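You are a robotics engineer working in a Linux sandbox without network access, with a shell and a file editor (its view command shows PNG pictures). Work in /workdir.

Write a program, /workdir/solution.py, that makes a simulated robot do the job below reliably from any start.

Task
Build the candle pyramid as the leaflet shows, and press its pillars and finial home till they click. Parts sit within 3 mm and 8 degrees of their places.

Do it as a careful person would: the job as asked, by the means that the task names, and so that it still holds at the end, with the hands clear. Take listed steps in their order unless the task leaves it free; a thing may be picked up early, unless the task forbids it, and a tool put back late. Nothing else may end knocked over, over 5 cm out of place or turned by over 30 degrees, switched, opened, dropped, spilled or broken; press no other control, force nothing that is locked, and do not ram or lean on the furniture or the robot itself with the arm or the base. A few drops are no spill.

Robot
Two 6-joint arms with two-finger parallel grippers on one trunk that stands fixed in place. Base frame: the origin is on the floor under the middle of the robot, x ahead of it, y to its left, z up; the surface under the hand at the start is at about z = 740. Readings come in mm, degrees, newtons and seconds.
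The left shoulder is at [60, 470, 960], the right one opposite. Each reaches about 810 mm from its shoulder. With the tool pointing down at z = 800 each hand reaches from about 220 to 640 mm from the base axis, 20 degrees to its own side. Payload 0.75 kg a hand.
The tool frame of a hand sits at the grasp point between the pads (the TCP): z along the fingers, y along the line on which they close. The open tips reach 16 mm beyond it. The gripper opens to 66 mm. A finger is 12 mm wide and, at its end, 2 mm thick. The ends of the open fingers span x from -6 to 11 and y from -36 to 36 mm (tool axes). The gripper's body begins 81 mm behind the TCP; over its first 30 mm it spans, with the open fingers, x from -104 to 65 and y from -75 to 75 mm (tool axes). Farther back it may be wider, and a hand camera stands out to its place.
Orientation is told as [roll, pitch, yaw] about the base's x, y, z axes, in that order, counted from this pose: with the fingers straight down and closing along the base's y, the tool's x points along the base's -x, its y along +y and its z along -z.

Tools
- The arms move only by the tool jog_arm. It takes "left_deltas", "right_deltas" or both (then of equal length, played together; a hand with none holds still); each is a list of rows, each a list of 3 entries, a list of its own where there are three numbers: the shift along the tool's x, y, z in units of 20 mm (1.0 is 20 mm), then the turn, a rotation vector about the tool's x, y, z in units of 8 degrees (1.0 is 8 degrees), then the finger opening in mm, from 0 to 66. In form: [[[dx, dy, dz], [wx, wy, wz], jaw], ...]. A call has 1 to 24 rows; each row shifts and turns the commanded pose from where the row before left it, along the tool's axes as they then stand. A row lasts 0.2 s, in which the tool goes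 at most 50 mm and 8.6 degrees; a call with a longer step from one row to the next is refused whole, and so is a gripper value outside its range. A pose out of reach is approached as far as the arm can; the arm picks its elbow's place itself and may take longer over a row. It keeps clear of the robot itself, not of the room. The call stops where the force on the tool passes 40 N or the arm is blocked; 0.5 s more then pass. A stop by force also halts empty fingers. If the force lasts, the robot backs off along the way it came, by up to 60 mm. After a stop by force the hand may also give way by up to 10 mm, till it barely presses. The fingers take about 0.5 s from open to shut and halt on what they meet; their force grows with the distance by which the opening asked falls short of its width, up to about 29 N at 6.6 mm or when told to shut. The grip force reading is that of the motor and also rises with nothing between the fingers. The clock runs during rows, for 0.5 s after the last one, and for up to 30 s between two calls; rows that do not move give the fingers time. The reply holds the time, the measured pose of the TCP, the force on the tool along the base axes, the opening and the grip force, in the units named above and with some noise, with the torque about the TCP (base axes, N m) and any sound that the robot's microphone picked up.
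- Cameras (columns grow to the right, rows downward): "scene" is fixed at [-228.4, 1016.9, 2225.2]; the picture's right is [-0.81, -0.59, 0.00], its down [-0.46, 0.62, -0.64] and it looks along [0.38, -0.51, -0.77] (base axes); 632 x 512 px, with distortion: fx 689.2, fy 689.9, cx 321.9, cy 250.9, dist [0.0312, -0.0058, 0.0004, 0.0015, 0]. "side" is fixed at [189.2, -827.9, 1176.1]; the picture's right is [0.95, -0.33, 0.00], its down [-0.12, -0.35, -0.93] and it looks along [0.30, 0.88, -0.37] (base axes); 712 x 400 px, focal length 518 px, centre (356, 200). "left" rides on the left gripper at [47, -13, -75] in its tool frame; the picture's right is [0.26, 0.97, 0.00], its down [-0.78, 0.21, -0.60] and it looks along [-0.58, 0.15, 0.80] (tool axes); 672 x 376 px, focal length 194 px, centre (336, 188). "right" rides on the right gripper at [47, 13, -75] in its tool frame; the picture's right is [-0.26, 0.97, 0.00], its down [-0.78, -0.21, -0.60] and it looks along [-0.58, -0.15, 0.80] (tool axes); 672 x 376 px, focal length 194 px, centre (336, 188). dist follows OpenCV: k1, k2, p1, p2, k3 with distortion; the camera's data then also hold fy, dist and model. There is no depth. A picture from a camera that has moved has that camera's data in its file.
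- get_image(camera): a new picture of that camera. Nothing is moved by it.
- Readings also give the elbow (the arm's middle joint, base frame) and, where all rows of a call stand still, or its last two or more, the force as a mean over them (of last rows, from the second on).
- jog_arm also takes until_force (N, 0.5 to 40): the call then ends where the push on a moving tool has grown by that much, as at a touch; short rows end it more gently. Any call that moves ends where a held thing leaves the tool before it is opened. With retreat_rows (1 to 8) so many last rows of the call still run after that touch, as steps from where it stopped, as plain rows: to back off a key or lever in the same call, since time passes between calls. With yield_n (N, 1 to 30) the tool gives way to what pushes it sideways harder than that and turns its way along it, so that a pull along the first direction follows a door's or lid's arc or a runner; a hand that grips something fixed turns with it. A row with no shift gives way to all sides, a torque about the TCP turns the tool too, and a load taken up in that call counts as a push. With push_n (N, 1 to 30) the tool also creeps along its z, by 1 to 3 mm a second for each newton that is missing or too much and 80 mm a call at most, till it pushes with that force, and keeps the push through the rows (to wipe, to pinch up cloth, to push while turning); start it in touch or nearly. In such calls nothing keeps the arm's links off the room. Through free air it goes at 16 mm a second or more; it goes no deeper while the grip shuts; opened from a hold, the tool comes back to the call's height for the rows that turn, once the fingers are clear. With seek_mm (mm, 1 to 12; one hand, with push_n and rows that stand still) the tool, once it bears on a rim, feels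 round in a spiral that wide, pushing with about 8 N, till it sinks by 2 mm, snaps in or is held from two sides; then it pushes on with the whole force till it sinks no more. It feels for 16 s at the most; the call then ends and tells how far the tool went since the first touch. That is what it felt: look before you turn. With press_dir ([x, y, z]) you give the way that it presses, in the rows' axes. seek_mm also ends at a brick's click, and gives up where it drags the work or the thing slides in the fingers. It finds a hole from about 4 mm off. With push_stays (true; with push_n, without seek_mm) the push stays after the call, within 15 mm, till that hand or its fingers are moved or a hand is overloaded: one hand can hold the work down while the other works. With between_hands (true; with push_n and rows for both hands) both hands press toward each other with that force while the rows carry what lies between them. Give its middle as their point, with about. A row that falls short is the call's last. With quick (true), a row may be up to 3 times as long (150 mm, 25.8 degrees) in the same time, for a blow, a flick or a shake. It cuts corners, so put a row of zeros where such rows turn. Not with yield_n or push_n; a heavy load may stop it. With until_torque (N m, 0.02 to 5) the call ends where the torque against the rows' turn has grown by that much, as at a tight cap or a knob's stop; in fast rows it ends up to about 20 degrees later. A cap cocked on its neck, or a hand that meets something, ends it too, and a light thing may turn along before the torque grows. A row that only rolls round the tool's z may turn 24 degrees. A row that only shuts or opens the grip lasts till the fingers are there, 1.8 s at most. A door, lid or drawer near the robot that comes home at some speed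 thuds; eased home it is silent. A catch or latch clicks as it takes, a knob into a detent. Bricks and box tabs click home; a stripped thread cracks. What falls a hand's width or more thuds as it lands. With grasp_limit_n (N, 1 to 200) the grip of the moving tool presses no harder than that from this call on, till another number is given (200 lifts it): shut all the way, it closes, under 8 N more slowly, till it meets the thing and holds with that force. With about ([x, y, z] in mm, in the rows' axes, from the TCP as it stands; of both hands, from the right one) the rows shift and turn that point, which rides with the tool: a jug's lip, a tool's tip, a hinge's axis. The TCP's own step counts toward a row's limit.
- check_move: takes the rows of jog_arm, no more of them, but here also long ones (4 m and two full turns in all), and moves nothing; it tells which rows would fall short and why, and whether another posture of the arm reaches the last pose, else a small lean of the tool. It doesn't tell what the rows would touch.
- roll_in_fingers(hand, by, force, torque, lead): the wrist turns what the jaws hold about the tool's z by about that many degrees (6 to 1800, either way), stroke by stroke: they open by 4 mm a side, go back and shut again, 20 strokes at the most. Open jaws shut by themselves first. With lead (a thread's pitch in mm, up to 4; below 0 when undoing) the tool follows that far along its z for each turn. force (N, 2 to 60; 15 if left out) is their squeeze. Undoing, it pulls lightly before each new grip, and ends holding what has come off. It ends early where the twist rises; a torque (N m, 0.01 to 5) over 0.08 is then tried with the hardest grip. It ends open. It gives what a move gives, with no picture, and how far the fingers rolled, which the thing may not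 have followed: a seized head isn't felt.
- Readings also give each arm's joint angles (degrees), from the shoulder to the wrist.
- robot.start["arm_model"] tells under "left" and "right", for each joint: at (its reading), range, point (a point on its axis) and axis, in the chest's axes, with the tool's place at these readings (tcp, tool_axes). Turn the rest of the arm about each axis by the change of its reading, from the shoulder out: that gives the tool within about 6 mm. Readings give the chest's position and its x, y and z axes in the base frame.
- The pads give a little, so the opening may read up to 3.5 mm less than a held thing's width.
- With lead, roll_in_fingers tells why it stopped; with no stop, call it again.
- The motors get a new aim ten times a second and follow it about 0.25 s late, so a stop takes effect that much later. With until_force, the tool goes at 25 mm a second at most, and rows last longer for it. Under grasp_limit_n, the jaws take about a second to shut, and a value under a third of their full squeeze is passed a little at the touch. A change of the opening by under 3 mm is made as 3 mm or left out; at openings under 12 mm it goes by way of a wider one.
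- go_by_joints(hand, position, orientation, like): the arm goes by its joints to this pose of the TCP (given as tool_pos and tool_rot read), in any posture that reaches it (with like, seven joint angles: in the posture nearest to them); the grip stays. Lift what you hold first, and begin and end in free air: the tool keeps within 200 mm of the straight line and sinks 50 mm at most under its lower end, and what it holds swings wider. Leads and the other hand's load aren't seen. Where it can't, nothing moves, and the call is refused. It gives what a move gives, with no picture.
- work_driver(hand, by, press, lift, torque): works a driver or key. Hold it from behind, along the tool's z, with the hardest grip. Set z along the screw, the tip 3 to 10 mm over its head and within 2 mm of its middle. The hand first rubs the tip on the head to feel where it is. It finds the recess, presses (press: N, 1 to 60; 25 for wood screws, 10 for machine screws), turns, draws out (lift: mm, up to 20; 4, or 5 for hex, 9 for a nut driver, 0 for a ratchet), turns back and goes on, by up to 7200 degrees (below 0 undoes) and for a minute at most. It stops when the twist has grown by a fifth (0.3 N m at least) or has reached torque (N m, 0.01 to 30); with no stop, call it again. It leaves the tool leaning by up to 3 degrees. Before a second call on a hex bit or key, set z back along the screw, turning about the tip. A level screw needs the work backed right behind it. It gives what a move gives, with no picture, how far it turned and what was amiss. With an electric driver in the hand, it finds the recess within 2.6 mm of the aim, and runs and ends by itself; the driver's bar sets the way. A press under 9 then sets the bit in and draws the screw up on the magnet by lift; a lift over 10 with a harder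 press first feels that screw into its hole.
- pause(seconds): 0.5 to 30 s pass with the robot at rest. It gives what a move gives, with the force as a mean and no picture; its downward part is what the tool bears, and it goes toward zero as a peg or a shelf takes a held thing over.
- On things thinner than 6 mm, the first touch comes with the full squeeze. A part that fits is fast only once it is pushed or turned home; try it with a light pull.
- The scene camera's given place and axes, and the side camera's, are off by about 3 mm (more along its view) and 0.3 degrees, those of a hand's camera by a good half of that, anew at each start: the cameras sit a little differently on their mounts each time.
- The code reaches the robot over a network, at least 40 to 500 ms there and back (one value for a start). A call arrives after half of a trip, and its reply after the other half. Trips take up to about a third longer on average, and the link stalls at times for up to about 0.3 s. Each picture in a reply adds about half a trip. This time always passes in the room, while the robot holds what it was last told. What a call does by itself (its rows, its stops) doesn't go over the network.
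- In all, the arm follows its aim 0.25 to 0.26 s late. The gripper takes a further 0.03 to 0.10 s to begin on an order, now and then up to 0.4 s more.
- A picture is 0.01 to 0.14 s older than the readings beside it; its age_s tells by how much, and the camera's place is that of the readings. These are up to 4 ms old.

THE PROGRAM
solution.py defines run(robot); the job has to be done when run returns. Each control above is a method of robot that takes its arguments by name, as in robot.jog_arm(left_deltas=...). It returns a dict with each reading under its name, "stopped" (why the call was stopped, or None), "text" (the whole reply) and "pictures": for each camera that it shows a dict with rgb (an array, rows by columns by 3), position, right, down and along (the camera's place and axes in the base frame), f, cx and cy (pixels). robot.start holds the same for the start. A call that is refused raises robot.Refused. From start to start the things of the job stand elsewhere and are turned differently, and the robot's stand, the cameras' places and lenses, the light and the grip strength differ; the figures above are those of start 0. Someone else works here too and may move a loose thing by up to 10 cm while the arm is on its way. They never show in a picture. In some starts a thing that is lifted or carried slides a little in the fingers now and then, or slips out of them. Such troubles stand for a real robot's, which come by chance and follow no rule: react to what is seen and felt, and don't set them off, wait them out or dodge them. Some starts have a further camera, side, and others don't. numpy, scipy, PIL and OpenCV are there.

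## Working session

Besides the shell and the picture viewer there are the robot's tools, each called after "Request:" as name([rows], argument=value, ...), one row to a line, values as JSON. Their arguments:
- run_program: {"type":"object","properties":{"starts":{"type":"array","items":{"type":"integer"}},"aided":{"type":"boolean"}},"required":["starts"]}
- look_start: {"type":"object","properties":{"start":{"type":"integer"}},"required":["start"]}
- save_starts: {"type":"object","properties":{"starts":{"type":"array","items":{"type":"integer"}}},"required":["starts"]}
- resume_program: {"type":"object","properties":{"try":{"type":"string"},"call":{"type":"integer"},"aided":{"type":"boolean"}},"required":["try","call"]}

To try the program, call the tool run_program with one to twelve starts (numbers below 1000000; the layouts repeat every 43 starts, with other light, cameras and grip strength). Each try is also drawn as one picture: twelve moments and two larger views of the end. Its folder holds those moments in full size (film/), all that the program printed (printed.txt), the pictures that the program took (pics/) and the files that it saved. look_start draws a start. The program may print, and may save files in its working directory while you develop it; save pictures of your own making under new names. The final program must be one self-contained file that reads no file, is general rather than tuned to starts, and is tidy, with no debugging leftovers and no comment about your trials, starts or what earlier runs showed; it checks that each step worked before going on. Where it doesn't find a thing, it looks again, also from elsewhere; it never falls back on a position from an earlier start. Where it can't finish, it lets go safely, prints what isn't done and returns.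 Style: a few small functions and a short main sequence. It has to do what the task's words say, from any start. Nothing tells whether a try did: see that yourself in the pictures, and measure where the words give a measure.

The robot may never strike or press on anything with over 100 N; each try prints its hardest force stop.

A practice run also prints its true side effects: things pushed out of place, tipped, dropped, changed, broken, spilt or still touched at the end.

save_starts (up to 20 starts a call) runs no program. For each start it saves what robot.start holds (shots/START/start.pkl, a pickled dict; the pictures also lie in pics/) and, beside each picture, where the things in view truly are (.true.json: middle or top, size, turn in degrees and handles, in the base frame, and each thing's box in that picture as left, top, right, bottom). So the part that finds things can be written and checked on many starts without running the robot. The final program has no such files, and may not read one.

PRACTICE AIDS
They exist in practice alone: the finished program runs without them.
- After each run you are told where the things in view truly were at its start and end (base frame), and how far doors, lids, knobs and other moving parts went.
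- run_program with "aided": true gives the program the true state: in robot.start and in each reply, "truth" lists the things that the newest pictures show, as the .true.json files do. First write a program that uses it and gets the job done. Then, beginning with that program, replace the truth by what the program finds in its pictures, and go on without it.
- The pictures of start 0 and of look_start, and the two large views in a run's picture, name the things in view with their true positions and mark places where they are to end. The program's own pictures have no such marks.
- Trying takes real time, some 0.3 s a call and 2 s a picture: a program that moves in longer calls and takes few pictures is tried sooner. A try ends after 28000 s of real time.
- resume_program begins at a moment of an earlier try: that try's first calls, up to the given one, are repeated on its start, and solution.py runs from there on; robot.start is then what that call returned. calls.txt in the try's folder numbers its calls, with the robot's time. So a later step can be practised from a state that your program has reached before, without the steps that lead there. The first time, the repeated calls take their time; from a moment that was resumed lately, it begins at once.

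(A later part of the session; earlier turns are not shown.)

Request:
run_program(starts=[6,35,40,4,22,7,11,12,259,272,278,269])

```text
start 6: the program ran to its end; ended at 361 s after 225 calls; force stops 0; side effects: pyramid vane is still touched; picture: runs/017_start6/film.png
truly, at the start (base frame, mm): pyramid base middle [551.0, -55.0, 755.0], turned -91.0 degrees; turntable middle [363.0, -253.0, 769.0], turned -106.0 degrees; wooden fir middle [354.0, -361.0, 768.0], turned -62.0 degrees; toadstool middle [452.0, -365.0, 770.0], turned 133.0 degrees; snowman middle [487.0, -408.0, 774.0], turned -177.0 degrees; pyramid candle middle [545.0, -240.0, 782.0], turned -90.0 degrees; pyramid candle middle [545.0, -302.0, 782.0], turned -90.0 degrees; pyramid candle middle [545.0, -364.0, 782.0], turned -90.0 degrees; pyramid candle middle [545.0, -426.0, 782.0], turned -90.0 degrees; brass spindle middle [627.0, -430.0, 817.0], turned -90.0 degrees; yoke middle [581.0, 222.0, 761.0], turned 6.0 degrees; rotor hub middle [402.0, 170.0, 762.0], turned 85.0 degrees; vane middle [348.0, 385.0, 747.0], turned -127.0 degrees; vane middle [438.0, 313.0, 766.0], turned -84.0 degrees; vane middle [486.0, 318.0, 766.0], turned -84.0 degrees; vane middle [534.0, 323.0, 766.0], turned -84.0 degrees
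truly, at the end (base frame, mm): pyramid base middle [551.0, -55.0, 755.0], turned -91.0 degrees; turntable middle [363.0, -253.0, 769.0], turned -106.0 degrees; wooden fir middle [354.0, -361.0, 768.0], turned -62.0 degrees; toadstool middle [452.0, -365.0, 770.0], turned 133.0 degrees; snowman middle [487.0, -408.0, 774.0], turned -177.0 degrees; pyramid candle middle [545.0, -240.0, 782.0], turned -90.0 degrees; pyramid candle middle [545.0, -302.0, 782.0], turned -90.0 degrees; pyramid candle middle [545.0, -364.0, 782.0], turned -90.0 degrees; pyramid candle middle [545.0, -426.0, 782.0], turned -90.0 degrees; brass spindle middle [627.0, -430.0, 817.0], turned -90.0 degrees; yoke middle [581.0, 222.0, 761.0], turned 6.0 degrees; rotor hub middle [363.0, 29.0, 754.0], turned 61.0 degrees; vane middle [325.0, -26.0, 807.0], turned -125.0 degrees; vane middle [438.0, 313.0, 766.0], turned -84.0 degrees; vane middle [486.0, 318.0, 766.0], turned -84.0 degrees; vane middle [534.0, 323.0, 766.0], turned -84.0 degrees
ok 361.0

start 35: the program ran to its end; ended at 284 s after 177 calls; force stops 0; side effects: none; picture: runs/017_start35/film.png
truly, at the start (base frame, mm): pyramid base middle [504.0, 100.0, 755.0], turned -172.0 degrees; turntable middle [336.0, -120.0, 769.0], turned 144.0 degrees; wooden fir middle [327.0, -282.0, 776.0], turned 111.0 degrees; toadstool middle [440.0, -288.0, 770.0], turned 30.0 degrees; snowman middle [408.0, -213.0, 774.0], turned 136.0 degrees; pyramid candle middle [480.0, -99.0, 782.0], turned -88.0 degrees; pyramid candle middle [482.0, -161.0, 782.0], turned -88.0 degrees; pyramid candle middle [483.0, -223.0, 782.0], turned -88.0 degrees; pyramid candle middle [485.0, -285.0, 782.0], turned -88.0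 degrees; brass spindle middle [568.0, -287.0, 817.0], turned -88.0 degrees; yoke middle [520.0, 365.0, 761.0], turned 0.0 degrees; rotor hub middle [372.0, 280.0, 762.0], turned 10.0 degrees; vane middle [346.0, 441.0, 751.0], turned -17.0 degrees; vane middle [305.0, 356.0, 752.0], turned -98.0 degrees; vane middle [386.0, 531.0, 759.0], turned -162.0 degrees; vane middle [484.0, 470.0, 766.0], turned -90.0 degrees
truly, at the end (base frame, mm): pyramid base middle [504.0, 100.0, 755.0], turned -172.0 degrees; turntable middle [336.0, -120.0, 769.0], turned 144.0 degrees; wooden fir middle [327.0, -282.0, 776.0], turned 111.0 degrees; toadstool middle [440.0, -288.0, 770.0], turned 30.0 degrees; snowman middle [408.0, -213.0, 774.0], turned 136.0 degrees; pyramid candle middle [480.0, -99.0, 782.0], turned -88.0 degrees; pyramid candle middle [482.0, -161.0, 782.0], turned -88.0 degrees; pyramid candle middle [483.0, -223.0, 782.0], turned -88.0 degrees; pyramid candle middle [485.0, -285.0, 782.0], turned -88.0 degrees; brass spindle middle [568.0, -287.0, 817.0], turned -88.0 degrees; yoke middle [522.0, 366.0, 761.0], turned 0.0 degrees; rotor hub middle [325.0, 33.0, 754.0], turned -16.0 degrees; vane middle [349.0, 443.0, 751.0], turned -18.0 degrees; vane middle [282.0, -9.0, 763.0], turned -136.0 degrees; vane middle [368.0, 75.0, 763.0], turned 44.0 degrees; vane middle [487.0, 472.0, 766.0], turned -90.0 degrees
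ok 284.1

start 40: the program ran to its end; ended at 101 s after 66 calls; force stops 0; side effects: none; picture: runs/017_start40/film.png
truly, at the start (base frame, mm): pyramid base middle [515.0, -11.0, 755.0], turned 83.0 degrees; turntable middle [317.0, -159.0, 769.0], turned 50.0 degrees; wooden fir middle [612.0, -230.0, 768.0], turned -167.0 degrees; toadstool middle [444.0, -394.0, 770.0], turned 76.0 degrees; snowman middle [395.0, -350.0, 774.0], turned -113.0 degrees; pyramid candle middle [495.0, -190.0, 782.0], turned -90.0 degrees; pyramid candle middle [495.0, -252.0, 782.0], turned -90.0 degrees; pyramid candle middle [495.0, -314.0, 782.0], turned -90.0 degrees; pyramid candle middle [495.0, -376.0, 782.0], turned -90.0 degrees; brass spindle middle [577.0, -380.0, 817.0], turned -90.0 degrees; yoke middle [520.0, 265.0, 761.0], turned 0.0 degrees; rotor hub middle [600.0, 203.0, 762.0], turned 113.0 degrees; vane middle [340.0, 370.0, 766.0], turned -90.0 degrees; vane middle [388.0, 370.0, 766.0], turned -90.0 degrees; vane middle [436.0, 370.0, 766.0], turned -90.0 degrees; vane middle [484.0, 370.0, 766.0], turned -90.0 degrees
truly, at the end (base frame, mm): pyramid base middle [515.0, -11.0, 755.0], turned 83.0 degrees; turntable middle [317.0, -159.0, 769.0], turned 50.0 degrees; wooden fir middle [612.0, -230.0, 768.0], turned -167.0 degrees; toadstool middle [444.0, -394.0, 770.0], turned 76.0 degrees; snowman middle [395.0, -350.0, 774.0], turned -113.0 degrees; pyramid candle middle [495.0, -190.0, 782.0], turned -90.0 degrees; pyramid candle middle [495.0, -252.0, 782.0], turned -90.0 degrees; pyramid candle middle [495.0, -314.0, 782.0], turned -90.0 degrees; pyramid candle middle [495.0, -376.0, 782.0], turned -90.0 degrees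; brass spindle middle [577.0, -380.0, 817.0], turned -90.0 degrees; yoke middle [520.0, 265.0, 761.0], turned 0.0 degrees; rotor hub middle [318.0, 64.0, 754.0], turned 90.0 degrees; vane middle [340.0, 370.0, 766.0], turned -90.0 degrees; vane middle [388.0, 370.0, 766.0], turned -90.0 degrees; vane middle [436.0, 370.0, 766.0], turned -90.0 degrees; vane middle [484.0, 370.0, 766.0], turned -90.0 degrees
ok 101.3

start 4: the program ran to its end; ended at 316 s after 167 calls; force stops 0; side effects: none; picture: runs/017_start4/film.png
truly, at the start (base frame, mm): pyramid base middle [486.0, 120.0, 755.0], turned -105.0 degrees; turntable middle [325.0, -98.0, 769.0], turned 134.0 degrees; wooden fir middle [305.0, -213.0, 768.0], turned 100.0 degrees; toadstool middle [366.0, -250.0, 770.0], turned -161.0 degrees; snowman middle [518.0, -325.0, 766.0], turned 130.0 degrees; pyramid candle middle [495.0, -90.0, 782.0], turned -90.0 degrees; pyramid candle middle [495.0, -152.0, 782.0], turned -90.0 degrees; pyramid candle middle [495.0, -214.0, 782.0], turned -90.0 degrees; pyramid candle middle [495.0, -276.0, 782.0], turned -90.0 degrees; brass spindle middle [577.0, -280.0, 817.0], turned -90.0 degrees; yoke middle [522.0, 375.0, 761.0], turned 0.0 degrees; rotor hub middle [334.0, 328.0, 762.0], turned 75.0 degrees; vane middle [305.0, 487.0, 752.0], turned -98.0 degrees; vane middle [391.0, 481.0, 766.0], turned -90.0 degrees; vane middle [439.0, 481.0, 766.0], turned -90.0 degrees; vane middle [487.0, 480.0, 766.0], turned -90.0 degrees
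truly, at the end (base frame, mm): pyramid base middle [486.0, 120.0, 755.0], turned -105.0 degrees; turntable middle [325.0, -87.0, 768.0], turned 137.0 degrees; wooden fir middle [305.0, -213.0, 768.0], turned 100.0 degrees; toadstool middle [366.0, -250.0, 770.0], turned -161.0 degrees; snowman middle [518.0, -325.0, 766.0], turned 130.0 degrees; pyramid candle middle [495.0, -90.0, 782.0], turned -90.0 degrees; pyramid candle middle [495.0, -152.0, 782.0], turned -90.0 degrees; pyramid candle middle [495.0, -214.0, 782.0], turned -90.0 degrees; pyramid candle middle [495.0, -276.0, 782.0], turned -90.0 degrees; brass spindle middle [577.0, -280.0, 817.0], turned -90.0 degrees; yoke middle [522.0, 375.0, 761.0], turned -1.0 degrees; rotor hub middle [323.0, 36.0, 754.0], turned 43.0 degrees; vane middle [554.0, -420.0, 750.0], turned 174.0 degrees; vane middle [391.0, 481.0, 766.0], turned -91.0 degrees; vane middle [439.0, 481.0, 766.0], turned -91.0 degrees; vane middle [487.0, 481.0, 766.0], turned -91.0 degrees
ok 315.9

start 22: the program ran to its end; ended at 398 s after 257 calls; force stops 0; side effects: none; picture: runs/017_start22/film.png
truly, at the start (base frame, mm): pyramid base middle [597.0, -18.0, 755.0], turned 6.0 degrees; turntable middle [412.0, -220.0, 769.0], turned 95.0 degrees; wooden fir middle [397.0, -480.0, 750.0], turned -178.0 degrees; toadstool middle [489.0, -412.0, 770.0], turned 74.0 degrees; snowman middle [469.0, -346.0, 774.0], turned 38.0 degrees; pyramid candle middle [584.0, -196.0, 782.0], turned -91.0 degrees; pyramid candle middle [582.0, -258.0, 782.0], turned -91.0 degrees; pyramid candle middle [581.0, -320.0, 782.0], turned -91.0 degrees; pyramid candle middle [579.0, -382.0, 782.0], turned -91.0 degrees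; brass spindle middle [661.0, -388.0, 817.0], turned -92.0 degrees; yoke middle [620.0, 265.0, 761.0], turned 0.0 degrees; rotor hub middle [421.0, 236.0, 762.0], turned 125.0 degrees; vane middle [440.0, 370.0, 766.0], turned -90.0 degrees; vane middle [488.0, 370.0, 766.0], turned -90.0 degrees; vane middle [536.0, 370.0, 766.0], turned -90.0 degrees; vane middle [598.0, 404.0, 751.0], turned -100.0 degrees
truly, at the end (base frame, mm): pyramid base middle [597.0, -18.0, 755.0], turned 6.0 degrees; turntable middle [412.0, -220.0, 769.0], turned 95.0 degrees; wooden fir middle [397.0, -480.0, 750.0], turned -178.0 degrees; toadstool middle [489.0, -412.0, 770.0], turned 74.0 degrees; snowman middle [469.0, -346.0, 774.0], turned 38.0 degrees; pyramid candle middle [584.0, -196.0, 782.0], turned -91.0 degrees; pyramid candle middle [582.0, -258.0, 782.0], turned -91.0 degrees; pyramid candle middle [581.0, -320.0, 782.0], turned -91.0 degrees; pyramid candle middle [579.0, -382.0, 782.0], turned -91.0 degrees; brass spindle middle [661.0, -388.0, 817.0], turned -92.0 degrees; yoke middle [620.0, 265.0, 761.0], turned 0.0 degrees; rotor hub middle [417.0, 79.0, 754.0], turned 105.0 degrees; vane middle [440.0, 370.0, 766.0], turned -90.0 degrees; vane middle [488.0, 370.0, 766.0], turned -90.0 degrees; vane middle [536.0, 370.0, 766.0], turned -90.0 degrees; vane middle [374.0, 37.0, 763.0], turned -135.0 degrees
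ok 397.7

start 7: the program ran to its end; ended at 140 s after 85 calls; force stops 0; side effects: pyramid vane is still touched; picture: runs/017_start7/film.png
truly, at the start (base frame, mm): pyramid base middle [482.0, 101.0, 755.0], turned 28.0 degrees; turntable middle [317.0, -141.0, 769.0], turned 95.0 degrees; wooden fir middle [315.0, -254.0, 776.0], turned 91.0 degrees; toadstool middle [410.0, -282.0, 770.0], turned -123.0 degrees; snowman middle [525.0, -181.0, 774.0], turned -118.0 degrees; pyramid candle middle [494.0, -91.0, 782.0], turned -92.0 degrees; pyramid candle middle [491.0, -153.0, 782.0], turned -92.0 degrees; pyramid candle middle [489.0, -215.0, 782.0], turned -92.0 degrees; pyramid candle middle [486.0, -277.0, 782.0], turned -92.0 degrees; brass spindle middle [568.0, -284.0, 817.0], turned -92.0 degrees; yoke middle [520.0, 365.0, 761.0], turned 0.0 degrees; rotor hub middle [329.0, 304.0, 762.0], turned -60.0 degrees; vane middle [320.0, 476.0, 752.0], turned -69.0 degrees; vane middle [388.0, 470.0, 766.0], turned -90.0 degrees; vane middle [436.0, 470.0, 766.0], turned -90.0 degrees; vane middle [484.0, 470.0, 766.0], turned -90.0 degrees
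truly, at the end (base frame, mm): pyramid base middle [482.0, 101.0, 755.0], turned 28.0 degrees; turntable middle [317.0, -141.0, 769.0], turned 95.0 degrees; wooden fir middle [315.0, -254.0, 776.0], turned 91.0 degrees; toadstool middle [410.0, -282.0, 770.0], turned -123.0 degrees; snowman middle [525.0, -181.0, 774.0], turned -118.0 degrees; pyramid candle middle [494.0, -91.0, 782.0], turned -92.0 degrees; pyramid candle middle [491.0, -153.0, 782.0], turned -92.0 degrees; pyramid candle middle [489.0, -215.0, 782.0], turned -92.0 degrees; pyramid candle middle [486.0, -277.0, 782.0], turned -92.0 degrees; brass spindle middle [568.0, -284.0, 817.0], turned -92.0 degrees; yoke middle [520.0, 365.0, 761.0], turned 0.0 degrees; rotor hub middle [320.0, -2.0, 754.0], turned -90.0 degrees; vane middle [269.0, -127.0, 1039.0], turned -118.0 degrees; vane middle [388.0, 470.0, 766.0], turned -90.0 degrees; vane middle [436.0, 470.0, 766.0], turned -90.0 degrees; vane middle [484.0, 470.0, 766.0], turned -90.0 degrees
ok 139.5

start 11: the program ran to its end; ended at 420 s after 258 calls; force stops 0; side effects: none; picture: runs/017_start11/film.png
truly, at the start (base frame, mm): pyramid base middle [534.0, 48.0, 755.0], turned -103.0 degrees; turntable middle [369.0, -148.0, 769.0], turned -98.0 degrees; wooden fir middle [368.0, -275.0, 776.0], turned 20.0 degrees; toadstool middle [513.0, -481.0, 750.0], turned 56.0 degrees; snowman middle [449.0, -249.0, 774.0], turned 13.0 degrees; pyramid candle middle [546.0, -149.0, 782.0], turned -94.0 degrees; pyramid candle middle [542.0, -210.0, 782.0], turned -94.0 degrees; pyramid candle middle [537.0, -272.0, 782.0], turned -94.0 degrees; pyramid candle middle [533.0, -334.0, 782.0], turned -94.0 degrees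; brass spindle middle [614.0, -344.0, 817.0], turned -94.0 degrees; yoke middle [591.0, 322.0, 761.0], turned -2.0 degrees; rotor hub middle [650.0, 223.0, 761.0], turned 83.0 degrees; vane middle [343.0, 244.0, 750.0], turned -103.0 degrees; vane middle [365.0, 481.0, 750.0], turned 83.0 degrees; vane middle [510.0, 429.0, 766.0], turned -92.0 degrees; vane middle [558.0, 428.0, 766.0], turned -92.0 degrees
truly, at the end (base frame, mm): pyramid base middle [534.0, 48.0, 755.0], turned -103.0 degrees; turntable middle [369.0, -148.0, 769.0], turned -98.0 degrees; wooden fir middle [368.0, -275.0, 776.0], turned 20.0 degrees; toadstool middle [513.0, -481.0, 750.0], turned 56.0 degrees; snowman middle [449.0, -249.0, 774.0], turned 13.0 degrees; pyramid candle middle [546.0, -149.0, 782.0], turned -94.0 degrees; pyramid candle middle [542.0, -210.0, 782.0], turned -94.0 degrees; pyramid candle middle [537.0, -272.0, 782.0], turned -94.0 degrees; pyramid candle middle [533.0, -334.0, 782.0], turned -94.0 degrees; brass spindle middle [614.0, -344.0, 817.0], turned -94.0 degrees; yoke middle [591.0, 322.0, 761.0], turned -2.0 degrees; rotor hub middle [359.0, 4.0, 754.0], turned 123.0 degrees; vane middle [374.0, -455.0, 750.0], turned -161.0 degrees; vane middle [299.0, 1.0, 763.0], turned -177.0 degrees; vane middle [510.0, 429.0, 766.0], turned -92.0 degrees; vane middle [558.0, 428.0, 766.0], turned -92.0 degrees
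ok 419.6

start 12: the program ran to its end; ended at 373 s after 223 calls; force stops 1, the hardest at 40 N; side effects: none; picture: runs/017_start12/film.png
truly, at the start (base frame, mm): pyramid base middle [495.0, 41.0, 755.0], turned -95.0 degrees; turntable middle [361.0, -169.0, 769.0], turned -171.0 degrees; wooden fir middle [324.0, -300.0, 776.0], turned 33.0 degrees; toadstool middle [371.0, -420.0, 770.0], turned -123.0 degrees; snowman middle [397.0, -295.0, 774.0], turned 13.0 degrees; pyramid candle middle [505.0, -208.0, 782.0], turned -92.0 degrees; pyramid candle middle [502.0, -270.0, 782.0], turned -92.0 degrees; pyramid candle middle [500.0, -332.0, 782.0], turned -92.0 degrees; pyramid candle middle [498.0, -394.0, 782.0], turned -92.0 degrees; brass spindle middle [580.0, -401.0, 817.0], turned -92.0 degrees; yoke middle [527.0, 285.0, 761.0], turned -3.0 degrees; rotor hub middle [333.0, 217.0, 762.0], turned -72.0 degrees; vane middle [325.0, 294.0, 754.0], turned -6.0 degrees; vane middle [400.0, 396.0, 766.0], turned -93.0 degrees; vane middle [448.0, 394.0, 766.0], turned -93.0 degrees; vane middle [496.0, 391.0, 766.0], turned -93.0 degrees
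truly, at the end (base frame, mm): pyramid base middle [495.0, 41.0, 755.0], turned -95.0 degrees; turntable middle [361.0, -169.0, 769.0], turned -171.0 degrees; wooden fir middle [324.0, -300.0, 776.0], turned 33.0 degrees; toadstool middle [371.0, -420.0, 770.0], turned -123.0 degrees; snowman middle [397.0, -295.0, 774.0], turned 13.0 degrees; pyramid candle middle [505.0, -208.0, 782.0], turned -92.0 degrees; pyramid candle middle [502.0, -270.0, 782.0], turned -92.0 degrees; pyramid candle middle [500.0, -332.0, 782.0], turned -92.0 degrees; pyramid candle middle [498.0, -394.0, 782.0], turned -92.0 degrees; brass spindle middle [580.0, -401.0, 817.0], turned -92.0 degrees; yoke middle [527.0, 285.0, 761.0], turned -3.0 degrees; rotor hub middle [323.0, 155.0, 754.0], turned -73.0 degrees; vane middle [282.0, 111.0, 763.0], turned -133.0 degrees; vane middle [400.0, 396.0, 766.0], turned -93.0 degrees; vane middle [448.0, 394.0, 766.0], turned -93.0 degrees; vane middle [496.0, 391.0, 766.0], turned -93.0 degrees
ok 373.0

start 259: the program ran to its end; ended at 510 s after 382 calls; force stops 0; side effects: pyramid vane is still touched; picture: runs/017_start259/film.png
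truly, at the start (base frame, mm): pyramid base middle [573.0, -31.0, 755.0], turned -4.0 degrees; turntable middle [424.0, -242.0, 769.0], turned 117.0 degrees; wooden fir middle [353.0, -369.0, 768.0], turned -66.0 degrees; toadstool middle [520.0, -458.0, 770.0], turned 27.0 degrees; snowman middle [530.0, -395.0, 774.0], turned -170.0 degrees; pyramid candle middle [561.0, -255.0, 782.0], turned -89.0 degrees; pyramid candle middle [562.0, -317.0, 782.0], turned -89.0 degrees; pyramid candle middle [563.0, -379.0, 782.0], turned -89.0 degrees; pyramid candle middle [564.0, -441.0, 782.0], turned -89.0 degrees; brass spindle middle [646.0, -444.0, 817.0], turned -89.0 degrees; yoke middle [570.0, 215.0, 761.0], turned 0.0 degrees; rotor hub middle [409.0, 130.0, 762.0], turned 97.0 degrees; vane middle [338.0, 382.0, 749.0], turned -152.0 degrees; vane middle [438.0, 320.0, 766.0], turned -90.0 degrees; vane middle [486.0, 320.0, 766.0], turned -90.0 degrees; vane middle [534.0, 320.0, 766.0], turned -90.0 degrees
truly, at the end (base frame, mm): pyramid base middle [417.0, -33.0, 755.0], turned -32.0 degrees; turntable middle [416.0, -33.0, 777.0], turned -173.0 degrees; wooden fir middle [353.0, -369.0, 768.0], turned -66.0 degrees; toadstool middle [520.0, -458.0, 770.0], turned 27.0 degrees; snowman middle [530.0, -395.0, 774.0], turned -170.0 degrees; pyramid candle middle [561.0, -255.0, 782.0], turned -89.0 degrees; pyramid candle middle [562.0, -317.0, 782.0], turned -89.0 degrees; pyramid candle middle [563.0, -379.0, 782.0], turned -89.0 degrees; pyramid candle middle [564.0, -441.0, 782.0], turned -89.0 degrees; brass spindle middle [417.0, -32.0, 846.0], turned -53.0 degrees; yoke middle [417.0, -33.0, 875.0], turned -32.0 degrees; rotor hub middle [417.0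, -32.0, 914.0], turned 45.0 degrees; vane middle [372.0, -75.0, 966.0], turned -136.0 degrees; vane middle [438.0, 321.0, 766.0], turned -90.0 degrees; vane middle [486.0, 321.0, 766.0], turned -90.0 degrees; vane middle [534.0, 321.0, 766.0], turned -90.0 degrees
ok 510.0

start 272: the program ran to its end; ended at 412 s after 293 calls; force stops 0; side effects: none; picture: runs/017_start272/film.png
truly, at the start (base frame, mm): pyramid base middle [536.0, 42.0, 755.0], turned -86.0 degrees; turntable middle [390.0, -134.0, 769.0], turned -16.0 degrees; wooden fir middle [364.0, -362.0, 776.0], turned 67.0 degrees; toadstool middle [465.0, -323.0, 770.0], turned 133.0 degrees; snowman middle [480.0, -372.0, 766.0], turned 117.0 degrees; pyramid candle middle [528.0, -138.0, 782.0], turned -90.0 degrees; pyramid candle middle [528.0, -200.0, 782.0], turned -90.0 degrees; pyramid candle middle [528.0, -262.0, 782.0], turned -90.0 degrees; pyramid candle middle [528.0, -324.0, 782.0], turned -90.0 degrees; brass spindle middle [610.0, -328.0, 817.0], turned -90.0 degrees; yoke middle [585.0, 328.0, 761.0], turned -5.0 degrees; rotor hub middle [427.0, 349.0, 762.0], turned -128.0 degrees; vane middle [414.0, 449.0, 766.0], turned -95.0 degrees; vane middle [462.0, 444.0, 766.0], turned -95.0 degrees; vane middle [510.0, 440.0, 766.0], turned -95.0 degrees; vane middle [558.0, 436.0, 766.0], turned -95.0 degrees
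truly, at the end (base frame, mm): pyramid base middle [411.0, 75.0, 755.0], turned -71.0 degrees; turntable middle [411.0, 75.0, 777.0], turned -67.0 degrees; wooden fir middle [364.0, -362.0, 776.0], turned 67.0 degrees; toadstool middle [465.0, -323.0, 770.0], turned 133.0 degrees; snowman middle [480.0, -372.0, 766.0], turned 117.0 degrees; pyramid candle middle [528.0, -138.0, 782.0], turned -90.0 degrees; pyramid candle middle [528.0, -200.0, 782.0], turned -90.0 degrees; pyramid candle middle [528.0, -262.0, 782.0], turned -90.0 degrees; pyramid candle middle [528.0, -324.0, 782.0], turned -90.0 degrees; brass spindle middle [411.0, 76.0, 846.0], turned -87.0 degrees; yoke middle [411.0, 76.0, 875.0], turned -71.0 degrees; rotor hub middle [411.0, 76.0, 914.0], turned -163.0 degrees; vane middle [411.0, 456.0, 766.0], turned -97.0 degrees; vane middle [459.0, 450.0, 766.0], turned -97.0 degrees; vane middle [425.0, 135.0, 922.0], turned 77.0 degrees; vane middle [555.0, 439.0, 766.0], turned -97.0 degrees
ok 411.4

start 278: the program ran to its end; ended at 525 s after 322 calls; force stops 0; side effects: pyramid vane is still touched; picture: runs/017_start278/film.png
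truly, at the start (base frame, mm): pyramid base middle [535.0, 42.0, 755.0], turned -92.0 degrees; turntable middle [437.0, -178.0, 769.0], turned 134.0 degrees; wooden fir middle [377.0, -311.0, 776.0], turned 17.0 degrees; toadstool middle [451.0, -361.0, 770.0], turned 48.0 degrees; snowman middle [416.0, -270.0, 774.0], turned -2.0 degrees; pyramid candle middle [538.0, -144.0, 782.0], turned -95.0 degrees; pyramid candle middle [533.0, -206.0, 782.0], turned -95.0 degrees; pyramid candle middle [527.0, -268.0, 782.0], turned -95.0 degrees; pyramid candle middle [522.0, -329.0, 782.0], turned -95.0 degrees; brass spindle middle [604.0, -340.0, 817.0], turned -95.0 degrees; yoke middle [582.0, 284.0, 761.0], turned -3.0 degrees; rotor hub middle [366.0, 295.0, 760.0], turned -160.0 degrees; vane middle [408.0, 399.0, 766.0], turned -93.0 degrees; vane middle [456.0, 397.0, 766.0], turned -93.0 degrees; vane middle [503.0, 394.0, 766.0], turned -93.0 degrees; vane middle [551.0, 391.0, 766.0], turned -93.0 degrees
truly, at the end (base frame, mm): pyramid base middle [410.0, 35.0, 755.0], turned -72.0 degrees; turntable middle [410.0, 35.0, 777.0], turned 115.0 degrees; wooden fir middle [377.0, -311.0, 776.0], turned 17.0 degrees; toadstool middle [451.0, -361.0, 770.0], turned 48.0 degrees; snowman middle [416.0, -270.0, 774.0], turned -2.0 degrees; pyramid candle middle [538.0, -144.0, 782.0], turned -95.0 degrees; pyramid candle middle [533.0, -206.0, 782.0], turned -95.0 degrees; pyramid candle middle [527.0, -268.0, 782.0], turned -95.0 degrees; pyramid candle middle [522.0, -329.0, 782.0], turned -95.0 degrees; brass spindle middle [410.0, 34.0, 846.0], turned -25.0 degrees; yoke middle [410.0, 34.0, 875.0], turned -72.0 degrees; rotor hub middle [409.0, 34.0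, 914.0], turned -29.0 degrees; vane middle [405.0, 400.0, 766.0], turned -93.0 degrees; vane middle [350.0, 5.0, 968.0], turned -160.0 degrees; vane middle [357.0, 64.0, 923.0], turned 151.0 degrees; vane middle [549.0, 393.0, 766.0], turned -93.0 degrees
ok 525.0

start 269: the program ran to its end; ended at 484 s after 323 calls; force stops 0; side effects: none; picture: runs/017_start269/film.png
truly, at the start (base frame, mm): pyramid base middle [534.0, 48.0, 755.0], turned -103.0 degrees; turntable middle [369.0, -148.0, 769.0], turned -98.0 degrees; wooden fir middle [368.0, -275.0, 776.0], turned 20.0 degrees; toadstool middle [513.0, -481.0, 750.0], turned 56.0 degrees; snowman middle [449.0, -249.0, 774.0], turned 13.0 degrees; pyramid candle middle [546.0, -149.0, 782.0], turned -94.0 degrees; pyramid candle middle [542.0, -210.0, 782.0], turned -94.0 degrees; pyramid candle middle [537.0, -272.0, 782.0], turned -94.0 degrees; pyramid candle middle [533.0, -334.0, 782.0], turned -94.0 degrees; brass spindle middle [614.0, -344.0, 817.0], turned -94.0 degrees; yoke middle [591.0, 322.0, 761.0], turned -2.0 degrees; rotor hub middle [650.0, 223.0, 761.0], turned 83.0 degrees; vane middle [343.0, 244.0, 750.0], turned -103.0 degrees; vane middle [365.0, 481.0, 750.0], turned 83.0 degrees; vane middle [510.0, 429.0, 766.0], turned -92.0 degrees; vane middle [558.0, 428.0, 766.0], turned -92.0 degrees
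truly, at the end (base frame, mm): pyramid base middle [412.0, 54.0, 755.0], turned -71.0 degrees; turntable middle [412.0, 54.0, 777.0], turned -145.0 degrees; wooden fir middle [368.0, -275.0, 776.0], turned 20.0 degrees; snowman middle [449.0, -249.0, 774.0], turned 13.0 degrees; pyramid candle middle [546.0, -149.0, 782.0], turned -94.0 degrees; pyramid candle middle [542.0, -210.0, 782.0], turned -94.0 degrees; pyramid candle middle [537.0, -272.0, 782.0], turned -94.0 degrees; pyramid candle middle [533.0, -334.0, 782.0], turned -94.0 degrees; brass spindle middle [412.0, 54.0, 846.0], turned -55.0 degrees; yoke middle [412.0, 54.0, 875.0], turned -71.0 degrees; rotor hub middle [411.0, 53.0, 914.0], turned 96.0 degrees; vane middle [343.0, 244.0, 750.0], turned -103.0 degrees; vane middle [362.0, 18.0, 922.0], turned -144.0 degrees; vane middle [510.0, 429.0, 766.0], turned -92.0 degrees; vane middle [558.0, 428.0, 766.0], turned -92.0 degrees; vane middle [606.0, 427.0, 766.0], turned -92.0 degrees
ok 483.7
```

```bash
cd /workdir/runs; cat /tmp/mock_all.txt | grep "==\|TROUBLE" | uniq -c | cut -c1-100; for s in 6 35 40 4 22 7 11 12; do echo "=== $s"; grep -h "STEP\|TROUBLE\|PASS\|aside\|END\|Error\|given\|onward\|>>\|BLOCKED\|REFUSED" 017_start$s/out.txt | grep -v "None stops so far" | sed 's/^\[\([0-9]*\) [0-9]* [0-9]*\]/\1/;s/  */ /g' | cut -c1-110; done
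```

```text
      1 21.0 TROUBLE vane 6 no grip would do
      1 22.9 TROUBLE vane 6 no grip would do
      1 24.6 TROUBLE vane 6 no grip would do
      1 26.4 TROUBLE vane 6 no grip would do
      1 == 1 vane 6 cpu 26 sim 596 calls 283 [413.93 -23.95]
      1 24.0 TROUBLE vane 6 no grip would do
      1 25.9 TROUBLE vane 6 no grip would do
      1 27.9 TROUBLE vane 6 no grip would do
      1 29.9 TROUBLE vane 6 no grip would do
      1 == 2 vane 6 cpu 30 sim 539 calls 264 [401.94  53.94]
      1 == 3 None cpu 15 sim 646 calls 310 [359.99  29.98]
      1 == 4 None cpu 24 sim 722 calls 346 [360.01  83.99]
      1 == 5 None cpu 48 sim 668 calls 325 [408.08  24.07]
      1 == 6 None cpu 42 sim 788 calls 374 [413.91 -17.89]
      1 == 7 None cpu 91 sim 735 calls 350 [360.01  59.99]
      1 == 8 None cpu 35 sim 667 calls 319 [347.93 -17.95]
      1 == 9 None cpu 54 sim 691 calls 334 [408.02  24.  ]
      1 == 10 None cpu 21 sim 675 calls 319 [414.06  71.98]
      1 == 11 None cpu 34 sim 703 calls 336 [408.03  48.  ]
      1 == 12 None cpu 21 sim 693 calls 328 [353.98  29.97]
      1 == 13 None cpu 56 sim 680 calls 327 [407.98  23.96]
      1 22.4 TROUBLE vane 6 no grip would do
      1 23.8 TROUBLE vane 6 no grip would do
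      1 25.9 TROUBLE vane 6 no grip would do
      1 28.1 TROUBLE vane 6 no grip would do
      1 == 14 vane 6 cpu 28 sim 548 calls 266 [408.03  66.02]
      1 21.2 TROUBLE vane 6 no grip would do
      1 23.3 TROUBLE vane 6 no grip would do
      1 25.5 TROUBLE vane 6 no grip would do
      1 27.3 TROUBLE vane 6 no grip would do
      1 == 15 vane 6 cpu 27 sim 579 calls 275 [407.96  23.96]
      1 == 16 None cpu 20 sim 668 calls 318 [414.08  42.01]
      1 == 17 None cpu 21 sim 713 calls 333 [407.94 -23.95]
      1 32.5 TROUBLE vane 6 no grip would do
      1 34.4 TROUBLE vane 6 no grip would do
      1 36.1 TROUBLE vane 6 no grip would do
      1 38.0 TROUBLE vane 6 no grip would do
      1 == 18 vane 6 cpu 38 sim 585 calls 280 [407.91 -11.86]
      1 40.9 TROUBLE vane 6 no grip would do
      1 43.9 TROUBLE vane 6 no grip would do
      1 47.0 TROUBLE vane 6 no grip would do
      1 49.7 TROUBLE vane 6 no grip would do
      1 == 19 vane 6 cpu 50 sim 574 calls 278 [407.97 -41.97]
      1 == 20 None cpu 17 sim 639 calls 312 [407.91  23.89]
      1 == 21 None cpu 52 sim 666 calls 318 [378.02  30.  ]
      1 19.0 TROUBLE vane 6 no grip would do
      1 20.5 TROUBLE vane 6 no grip would do
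      1 22.3 TROUBLE vane 6 no grip would do
      1 24.4 TROUBLE vane 6 no grip would do
      1 == 22 vane 6 cpu 24 sim 635 calls 300 [467.89  24.1 ]
      1 11.9 TROUBLE fir 1 no grip would do
      1 21.7 TROUBLE fir 1 no grip would do
      1 29.8 TROUBLE fir 1 no grip would do
      1 37.9 TROUBLE fir 1 no grip would do
      1 == 23 fir 1 cpu 38 sim 44 calls 21 [359.81  54.28]
      1 == 24 None cpu 51 sim 696 calls 336 [353.93  23.92]
      1 == 25 None cpu 33 sim 699 calls 338 [407.95  41.93]
      1 == 26 None cpu 19 sim 649 calls 309 [359.97  41.95]
      1 == 27 None cpu 27 sim 736 calls 346 [413.86   0.17]
      1 == 28 None cpu 58 sim 723 calls 347 [395.96  29.94]
      1 == 29 None cpu 14 sim 656 calls 316 [413.98  53.97]
      1 == 30 None cpu 16 sim 641 calls 307 [413.93  71.93]
      1 == 31 None cpu 21 sim 656 calls 312 [408.02  72.  ]
      1 == 32 None cpu 31 sim 760 calls 361 [401.98 -23.98]
      1 == 33 None cpu 29 sim 688 calls 328 [407.93  23.95]
      1 == 34 None cpu 45 sim 733 calls 344 [407.82 -11.86]
      1 == 35 None cpu 25 sim 769 calls 359 [354.02  78.  ]
      1 == 36 None cpu 23 sim 639 calls 309 [359.98  23.91]
      1 == 37 None cpu 22 sim 748 calls 352 [413.98   5.75]
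      1 12.8 TROUBLE vane 6 no grip would do
      1 15.2 TROUBLE vane 6 no grip would do
      1 17.2 TROUBLE vane 6 no grip would do
      1 19.5 TROUBLE vane 6 no grip would do
      1 == 38 vane 6 cpu 19 sim 572 calls 275 [407.94 -23.88]
      1 == 39 None cpu 15 sim 647 calls 314 [360.     5.95]
      1 == 40 None cpu 23 sim 692 calls 327 [359.93  18.07]
      1 == 41 None cpu 48 sim 685 calls 327 [359.9    6.07]
      1 == 42 None cpu 13 sim 643 calls 309 [360.1   12.01]
=== 6
40 STEP vane 1
40 PASS 0.33 ('left', 1.6, array([66. , -4.65, 7.21]), array([ 0.44, 0.19, -0.88]), 3)
48 onward 1.47 (array([-0.31, 0. , -0.95]), 25.0)
59 given (193, 0.3915688027002069)
70 BLOCKED vane (0, 0) 0.5
81 BLOCKED vane (0, 0) -0.6
83 TROUBLE vane 1 its place has moved
84 STEP vane 1
96 BLOCKED vane (0, 0) -2.2
100 TROUBLE vane 1 its place has moved
101 STEP vane 1
106 TROUBLE vane 1 its place has moved
107 STEP vane 1
114 STEP vane 1
114 PASS inf None
114 aside 3.84 19
132 STEP vane 1
132 PASS 0.71 ('left', 1.6, array([66. , -4.65, 7.21]), array([ 0.18, -0.61, -0.77]), 3)
140 onward 1.45 (array([-0.37, 0. , -0.93]), 25.0)
152 given (148, 0.5192051731573594)
165 BLOCKED vane (0, 0) 1.7
174 BLOCKED vane (0, 0) 1.2
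183 BLOCKED vane (1, 0) 1.1
188 BLOCKED vane (-1, 0) 0.9
199 BLOCKED vane (0, 1) 0.5
206 BLOCKED vane (0, -1) -2.4
214 BLOCKED vane (2, 0) -2.6
224 BLOCKED vane (-2, 0) -3.2
224 TROUBLE vane 1 it doesn't go in
225 STEP vane 1
225 END vane 1
=== 35
40 STEP vane 1
62 STEP vane 2
64 TROUBLE vane 2 it lies the other way round
64 STEP vane 2
64 PASS inf None
64 aside 8.75 10
79 STEP vane 2
79 PASS 2.05 ('left', 1.6, array([66. , -4.65, 7.21]), array([ 0.18, -0.76, -0.63]), 3)
87 onward 1.51 (array([-0.31, 0. , -0.95]), 14.84230323217649)
99 given (217, 0.636402244611749)
114 STEP vane 3
114 PASS inf None
114 aside 14.76 10
130 STEP vane 3
130 PASS 0.95 ('left', 1.6, array([66. , -4.65, 7.21]), array([-0.54, 0.37, -0.76]), 3)
138 onward 1.45 (array([-0.44, 0. , -0.9 ]), 25.0)
150 given (160, 0.5049154413859871)
164 STEP vane 4
164 PASS inf None
164 TROUBLE vane 4 no grip would do
167 STEP vane 4
167 PASS inf None
167 TROUBLE vane 4 no grip would do
169 STEP vane 4
169 PASS inf None
169 TROUBLE vane 4 no grip would do
171 STEP vane 4
171 PASS inf None
171 TROUBLE vane 4 no grip would do
173 STEP vane 4
173 PASS inf None
173 TROUBLE vane 4 no grip would do
175 STEP vane 4
175 PASS inf None
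175 TROUBLE vane 4 no grip would do
177 STEP vane 4
177 END vane 4
=== 40
42 STEP vane 1
42 PASS 1.04 ('left', 1.6, array([66. , -4.65, 7.21]), array([-0.62, 0.12, -0.78]), 3)
44 TROUBLE vane 1 it isn't where it was
46 STEP vane 1
46 PASS 1.15 ('left', 1.6, array([66. , -4.65, 7.21]), array([-0.63, 0.12, -0.77]), 3)
48 TROUBLE vane 1 it isn't where it was
50 STEP vane 1
50 PASS 1.17 ('left', 1.6, array([66. , -4.65, 7.21]), array([-0.63, 0.12, -0.77]), 3)
52 TROUBLE vane 1 it isn't where it was
54 STEP vane 1
54 PASS 1.23 ('left', 1.6, array([66. , -4.65, 7.21]), array([-0.63, 0.12, -0.77]), 3)
56 TROUBLE vane 1 it isn't where it was
58 STEP vane 1
58 PASS 1.29 ('left', 1.6, array([66. , -4.65, 7.21]), array([-0.63, 0.12, -0.77]), 3)
60 TROUBLE vane 1 it isn't where it was
62 STEP vane 1
62 PASS 1.31 ('left', 1.6, array([66. , -4.65, 7.21]), array([-0.63, 0.12, -0.77]), 3)
64 TROUBLE vane 1 it isn't where it was
66 STEP vane 1
66 END vane 1
=== 4
40 STEP vane 1
40 PASS inf None
40 aside 8.86 10
56 STEP vane 1
56 PASS 0.7 ('left', 1.6, array([66. , -4.65, 7.21]), array([-0.3 , -0.53, -0.79]), 3)
64 onward 1.46 (array([-0.37, 0. , -0.93]), 25.0)
75 given (169, 0.5361308633613409)
86 BLOCKED vane (0, 0) -1.2
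99 BLOCKED vane (0, 0) -10.8
110 BLOCKED vane (1, 0) -10.4
112 TROUBLE vane 1 its place has moved
113 STEP vane 1
121 BLOCKED vane (0, 0) -0.4
125 TROUBLE vane 1 its place has moved
126 STEP vane 1
138 BLOCKED vane (0, 0) 0.6
144 TROUBLE vane 1 it has shifted in the fingers
145 STEP vane 1
153 TROUBLE vane 1 it didn't stay where it was put
159 STEP vane 1
159 PASS 5.04 ('right', 1.6, array([66. , -4.65, 7.21]), array([ 0.6 , -0.51, -0.62]), 3)
163 TROUBLE vane 1 it isn't where it was
167 STEP vane 1
167 END vane 1
=== 22
40 STEP vane 1
40 PASS inf None
40 aside 7.29 10
55 STEP vane 1
55 PASS 1.16 ('left', 1.6, array([66. , -4.65, 7.21]), array([ 0.61, 0.2 , -0.76]), 3)
64 onward 1.3 (array([-0.44, 0. , -0.9 ]), 25.0)
76 given (188, 0.36281928204311453)
85 BLOCKED vane (0, 0) -0.4
93 BLOCKED vane (0, 0) -0.0
98 BLOCKED vane (1, 0) -0.0
107 BLOCKED vane (-1, 0) -0.4
116 BLOCKED vane (0, 1) -1.8
126 BLOCKED vane (0, -1) -1.8
134 BLOCKED vane (2, 0) -2.4
140 BLOCKED vane (-2, 0) -2.8
140 TROUBLE vane 1 it doesn't go in
141 STEP vane 1
151 BLOCKED vane (0, 0) -2.0
160 BLOCKED vane (0, 0) 2.0
166 BLOCKED vane (1, 0) 1.4
172 BLOCKED vane (-1, 0) 0.1
183 BLOCKED vane (0, 1) -1.4
190 BLOCKED vane (0, -1) -1.8
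198 BLOCKED vane (2, 0) -1.4
198 TROUBLE vane 1 its place has moved
199 STEP vane 1
212 BLOCKED vane (0, 0) -2.4
221 BLOCKED vane (0, 0) -2.2
231 BLOCKED vane (1, 0) -3.0
239 BLOCKED vane (-1, 0) -3.5
246 BLOCKED vane (0, 1) -0.2
257 STEP vane 2
 log('END',lib.build(shop))
 if time.time()-DEV['R'].t0>DEV['limit']: raise TimeoutError
TimeoutError
=== 7
40 STEP vane 1
40 PASS inf None
40 aside 3.27 19
57 STEP vane 1
57 PASS 0.96 ('left', 1.6, array([66. , -4.65, 7.21]), array([ 0.3 , 0.56, -0.78]), 3)
66 onward 1.58 (array([-0.31, 0. , -0.95]), 25.0)
70 TROUBLE vane 1 it isn't where it was
71 STEP vane 1
71 onward 1.58 (array([-0.31, 0. , -0.95]), 25.0)
76 TROUBLE vane 1 it isn't where it was
77 STEP vane 1
77 onward 1.58 (array([-0.31, 0. , -0.95]), 25.0)
82 TROUBLE vane 1 it isn't where it was
83 STEP vane 1
83 TROUBLE vane 1 there is no place to put it down
84 STEP vane 1
84 TROUBLE vane 1 there is no place to put it down
85 STEP vane 1
85 END vane 1
=== 11
41 STEP vane 1
41 PASS 5.29 ('left', 10, array([ 0. , -1.5, -9. ]), array([-0.03, -0.17, -0.99]), 3)
51 onward 4.44 (array([-0.37, 0. , -0.93]), 4.779423545547775)
62 given (196, 0.18281127941628741)
75 BLOCKED vane (0, 0) 0.6
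86 BLOCKED vane (0, 0) 0.9
92 BLOCKED vane (1, 0) 0.7
99 BLOCKED vane (-1, 0) 0.8
109 BLOCKED vane (0, 1) 0.4
118 BLOCKED vane (0, -1) 0.3
123 BLOCKED vane (2, 0) 0.4
130 BLOCKED vane (-2, 0) 0.9
130 TROUBLE vane 1 it doesn't go in
131 STEP vane 1
141 BLOCKED vane (0, 0) -1.2
148 BLOCKED vane (0, 0) -0.4
153 BLOCKED vane (1, 0) -1.0
160 BLOCKED vane (-1, 0) -1.3
167 BLOCKED vane (0, 1) -1.2
173 BLOCKED vane (0, -1) -1.3
179 BLOCKED vane (2, 0) -1.4
185 BLOCKED vane (-2, 0) -1.3
185 TROUBLE vane 1 it doesn't go in
186 STEP vane 1
198 BLOCKED vane (0, 0) -1.5
202 TROUBLE vane 1 its place has moved
203 STEP vane 1
211 TROUBLE vane 1 it didn't stay where it was put
217 STEP vane 1
217 PASS 6.1 ('left', 10, array([-0. , -1.5, -9. ]), array([-0.12, 0.18, -0.98]), 3)
227 onward 3.55 (array([-0.37, 0. , -0.93]), 5.377279205008158)
239 given (221, 0.4171782523682944)
258 STEP vane 2
 log('END',lib.build(shop))
 if time.time()-DEV['R'].t0>DEV['limit']: raise TimeoutError
TimeoutError
=== 12
40 STEP vane 1
40 PASS 4.46 ('left', 10, array([ 0. , -1.5, -9. ]), array([ 0.21, -0.2 , -0.96]), 3)
48 onward 4.59 (array([-0.62, 0. , -0.79]), 6.215028041770388)
59 given (210, 0.2885301707102089)
63 TROUBLE vane 1 it has shifted in the fingers
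64 STEP vane 1
71 TROUBLE vane 1 it didn't stay where it was put
77 STEP vane 1
77 PASS 7.43 ('right', 10, array([ 0. , -1.5, -9. ]), array([-0.16, 0.01, -0.99]), 3)
85 onward 5.53 (array([-0.44, 0. , -0.9 ]), 4.3850826965992535)
98 given (157, 0.4868344188082369)
112 STEP vane 2
112 PASS inf None
112 aside 1.73 19
127 STEP vane 2
127 PASS 4.99 ('right', 10, array([-0. , -1.5, -9. ]), array([ 0.04, -0.15, -0.99]), 3)
136 onward 3.88 (array([-0.44, 0. , -0.9 ]), 5.272886823919574)
147 given (135, 0.44947703720263266)
160 BLOCKED vane (0, 0) -1.3
169 BLOCKED vane (0, 0) -0.7
179 STEP finial 1
195 STEP finial 1
215 STEP click
221 >> stopped in row 2 (left hand): the force on the tool passed its limit at 40 N (the readings are from aft
221 TROUBLE click stopped in row 2 (left hand): the force on the tool passed its limit at 40 N (the readings a
223 END None
```

```bash
cd /workdir/runs; for s in 259 272 278 269; do echo "=== $s"; grep -h "STEP\|TROUBLE\|PASS\|aside\|END\|Error\|given\|onward\|>>\|BLOCKED\|REFUSED\|slid\|SITS\|rotor" 017_start$s/out.txt | grep -v "None stops so far" | sed 's/^\[\([0-9]*\) [0-9]* [0-9]*\]/\1/;s/  */ /g' | cut -c1-110; done
```

```text
=== 259
25 STEP the base
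33 slide right [-165.53 5.24 0. 0. 0. -32.89] [ 59. 45. 83. -37. 38. 75.]
34 slid [ 4.57 -7.04 0.18 -0.3 0.09 -0.99] [4.3 4.5 0.2]
37 STEP turntable 1
57 SITS turntable [ 0.17 0. -0.27 0.18]
57 STEP pillar 1
74 BLOCKED pillar (0, 0) -0.6
84 BLOCKED pillar (0, 0) -0.6
91 BLOCKED pillar (1, 0) -0.7
104 SITS pillar [-0.02 0.09 1.63 0.2 ]
104 STEP the click of pillar 1
112 >> None heard: snap
116 SITS pillar [ 0.09 0.13 -0.59 0.31]
116 STEP pillar 2
132 BLOCKED pillar (0, 0) -0.1
143 BLOCKED pillar (0, 0) 1.0
152 BLOCKED pillar (1, 0) 0.3
158 BLOCKED pillar (-1, 0) -0.4
167 BLOCKED pillar (0, 1) 2.0
173 BLOCKED pillar (0, -1) 1.6
179 BLOCKED pillar (2, 0) 0.9
179 TROUBLE pillar 2 its place has moved
180 STEP pillar 2
195 SITS pillar [-0.01 0.09 2.28 0.5 ]
195 STEP the click of pillar 2
203 >> None heard: snap
207 SITS pillar [-0.03 0.11 0.03 0.48]
207 STEP yoke 1
230 SITS yoke [ 0.59 0.04 -0.81 0.36]
230 STEP spindle 1
258 SITS spindle [-0.38 0.88 0.29 0.41]
258 STEP hub 1
283 SITS hub [ 0.34 -0.66 1.65 0.31]
283 STEP vane 1
283 PASS inf None
283 aside 2.11 1.6
299 STEP vane 1
299 PASS 0.69 ('left', 1.6, array([66. , -4.65, 7.21]), array([ 0.18, -0.62, -0.77]), 3)
307 onward 1.26 (array([-0.44, 0. , -0.9 ]), 25.0)
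318 given (161, 0.6426399312202316)
331 BLOCKED vane (0, 0) -2.2
340 BLOCKED vane (0, 0) -0.7
347 BLOCKED vane (1, 0) -1.0
353 BLOCKED vane (-1, 0) -0.9
360 BLOCKED vane (0, 1) -0.2
365 BLOCKED vane (0, -1) -0.6
372 BLOCKED vane (2, 0) -0.5
381 BLOCKED vane (-2, 0) -0.7
381 TROUBLE vane 1 it doesn't go in
382 STEP vane 1
 if time.time()-DEV['R'].t0>DEV['limit']: raise TimeoutError
TimeoutError
=== 272
25 STEP the base
31 slide left [-129.18 26.61 0. -0. -0. 33.75] [-57. 42. 88. 34. 40. -74.]
32 slid [1.54 5.89 0.23 0.29 0.42 0.73] [ 3.1 -4.4 -6.5]
35 STEP turntable 1
58 SITS turntable [-0.07 0.08 -0.02 0.11]
58 STEP pillar 1
80 SITS pillar [0. 0.06 1.67 0.12]
80 STEP the click of pillar 1
90 >> None heard: snap
94 SITS pillar [-0.05 0.15 1.17 0.24]
94 STEP pillar 2
117 SITS pillar [-0.04 0.11 2.75 0.87]
117 STEP the click of pillar 2
126 >> None heard: snap
130 SITS pillar [-0.08 0.17 1.06 0.19]
130 STEP yoke 1
151 SITS yoke [ 1.25 0.48 -3.28 0.78]
151 STEP spindle 1
171 BLOCKED spindle (0, 0) 2.0
193 SITS spindle [0.23 0.23 0.74 0.33]
193 STEP hub 1
213 BLOCKED hub (0, 0) 0.8
225 SITS hub [ 0.29 -0.58 1.14 0.74]
225 STEP vane 1
236 TROUBLE vane 1 its stand came along
240 STEP vane 1
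250 TROUBLE vane 1 its place has moved
251 STEP vane 1
263 BLOCKED vane (0, 0) -3.6
274 BLOCKED vane (0, 0) -10.1
280 BLOCKED vane (1, 0) -2.9
293 SITS vane [-0.13 0.12 -0.76 1.48]
293 STEP vane 2
 if time.time()-DEV['R'].t0>DEV['limit']: raise TimeoutError
TimeoutError
=== 278
25 STEP the base
32 slide left [-128.61 -9.17 0. -0. -0. 39.37] [-60. 47. 77. 33. 46. -73.]
33 slid [-0.81 4.69 -2.53 0.67 0.81 0.56] [ 2.9 -3.3 -2.9]
36 STEP turntable 1
60 SITS turntable [ 0.15 -0.12 -0.16 0.1 ]
60 STEP pillar 1
83 SITS pillar [ 0.04 -0.05 1.54 0.3 ]
83 STEP the click of pillar 1
90 >> None heard: snap
94 SITS pillar [ 0.02 -0.11 -1.04 0.24]
94 STEP pillar 2
113 BLOCKED pillar (0, 0) -0.2
128 SITS pillar [ 0.01 -0.06 2.53 0.72]
128 STEP the click of pillar 2
137 >> None heard: snap
141 SITS pillar [-0.06 -0.09 0.8 0.14]
141 STEP yoke 1
163 SITS yoke [-0.86 -0.11 -1.86 0.69]
163 STEP spindle 1
196 SITS spindle [-0.02 0.1 0.51 0.07]
196 STEP hub 1
219 SITS hub [-0.16 -0.7 1.59 1.05]
219 STEP vane 1
239 SITS vane [-0.22 0.19 -0.99 1.53]
239 STEP vane 2
257 BLOCKED vane (0, 0) -1.8
269 BLOCKED vane (0, 0) -2.5
278 BLOCKED vane (1, 0) -3.2
285 BLOCKED vane (-1, 0) -3.8
294 BLOCKED vane (0, 1) -4.0
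304 BLOCKED vane (0, -1) -3.8
312 BLOCKED vane (2, 0) -5.5
321 BLOCKED vane (-2, 0) -7.1
321 TROUBLE vane 2 it doesn't go in
322 STEP vane 2
 if time.time()-DEV['R'].t0>DEV['limit']: raise TimeoutError
TimeoutError
=== 269
25 STEP the base
32 slide left [-127.44 1.28 0. -0. 0. 50.42] [-57. 45. 80. 24. 45. -63.]
33 slid [2.99 3.38 0.48 0.16 0.06 1.06] [ 4.7 -4.8 -0.2]
36 STEP turntable 1
59 SITS turntable [ 0.12 -0.15 -0.21 0.16]
59 STEP pillar 1
80 SITS pillar [ 0.08 -0.05 1.56 0.33]
80 STEP the click of pillar 1
88 >> None heard: snap
92 SITS pillar [ 0.09 -0.07 -0.4 0.12]
92 STEP pillar 2
108 BLOCKED pillar (0, 0) 0.7
118 BLOCKED pillar (0, 0) 2.6
125 BLOCKED pillar (1, 0) 2.1
133 BLOCKED pillar (-1, 0) 2.1
142 BLOCKED pillar (0, 1) 1.9
154 SITS pillar [ 0.09 -0.07 2.85 0.88]
154 STEP the click of pillar 2
162 >> None heard: snap
166 SITS pillar [ 0.07 -0.11 0.66 0.17]
166 STEP yoke 1
185 SITS yoke [-0.59 0.07 -0.57 0.62]
185 STEP spindle 1
215 SITS spindle [-0.23 -0.21 0.33 0.04]
215 STEP hub 1
232 BLOCKED hub (0, 0) 1.3
247 SITS hub [ 0.06 -0.51 2.28 0.25]
247 STEP vane 1
247 PASS 1.1 ('left', 1.6, array([66. , -4.65, 7.21]), array([-0.59, -0.2 , -0.78]), 3)
256 onward 1.27 (array([-0.44, 0. , -0.9 ]), 25.0)
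267 given (149, 0.4873877383238287)
278 BLOCKED vane (0, 0) -0.2
287 BLOCKED vane (0, 0) -1.2
297 BLOCKED vane (1, 0) -2.5
303 BLOCKED vane (-1, 0) -1.7
312 BLOCKED vane (0, 1) -0.5
323 SITS vane [-0.43 0.1 -0.42 2.13]
323 STEP vane 2
 if time.time()-DEV['R'].t0>DEV['limit']: raise TimeoutError
TimeoutError
```

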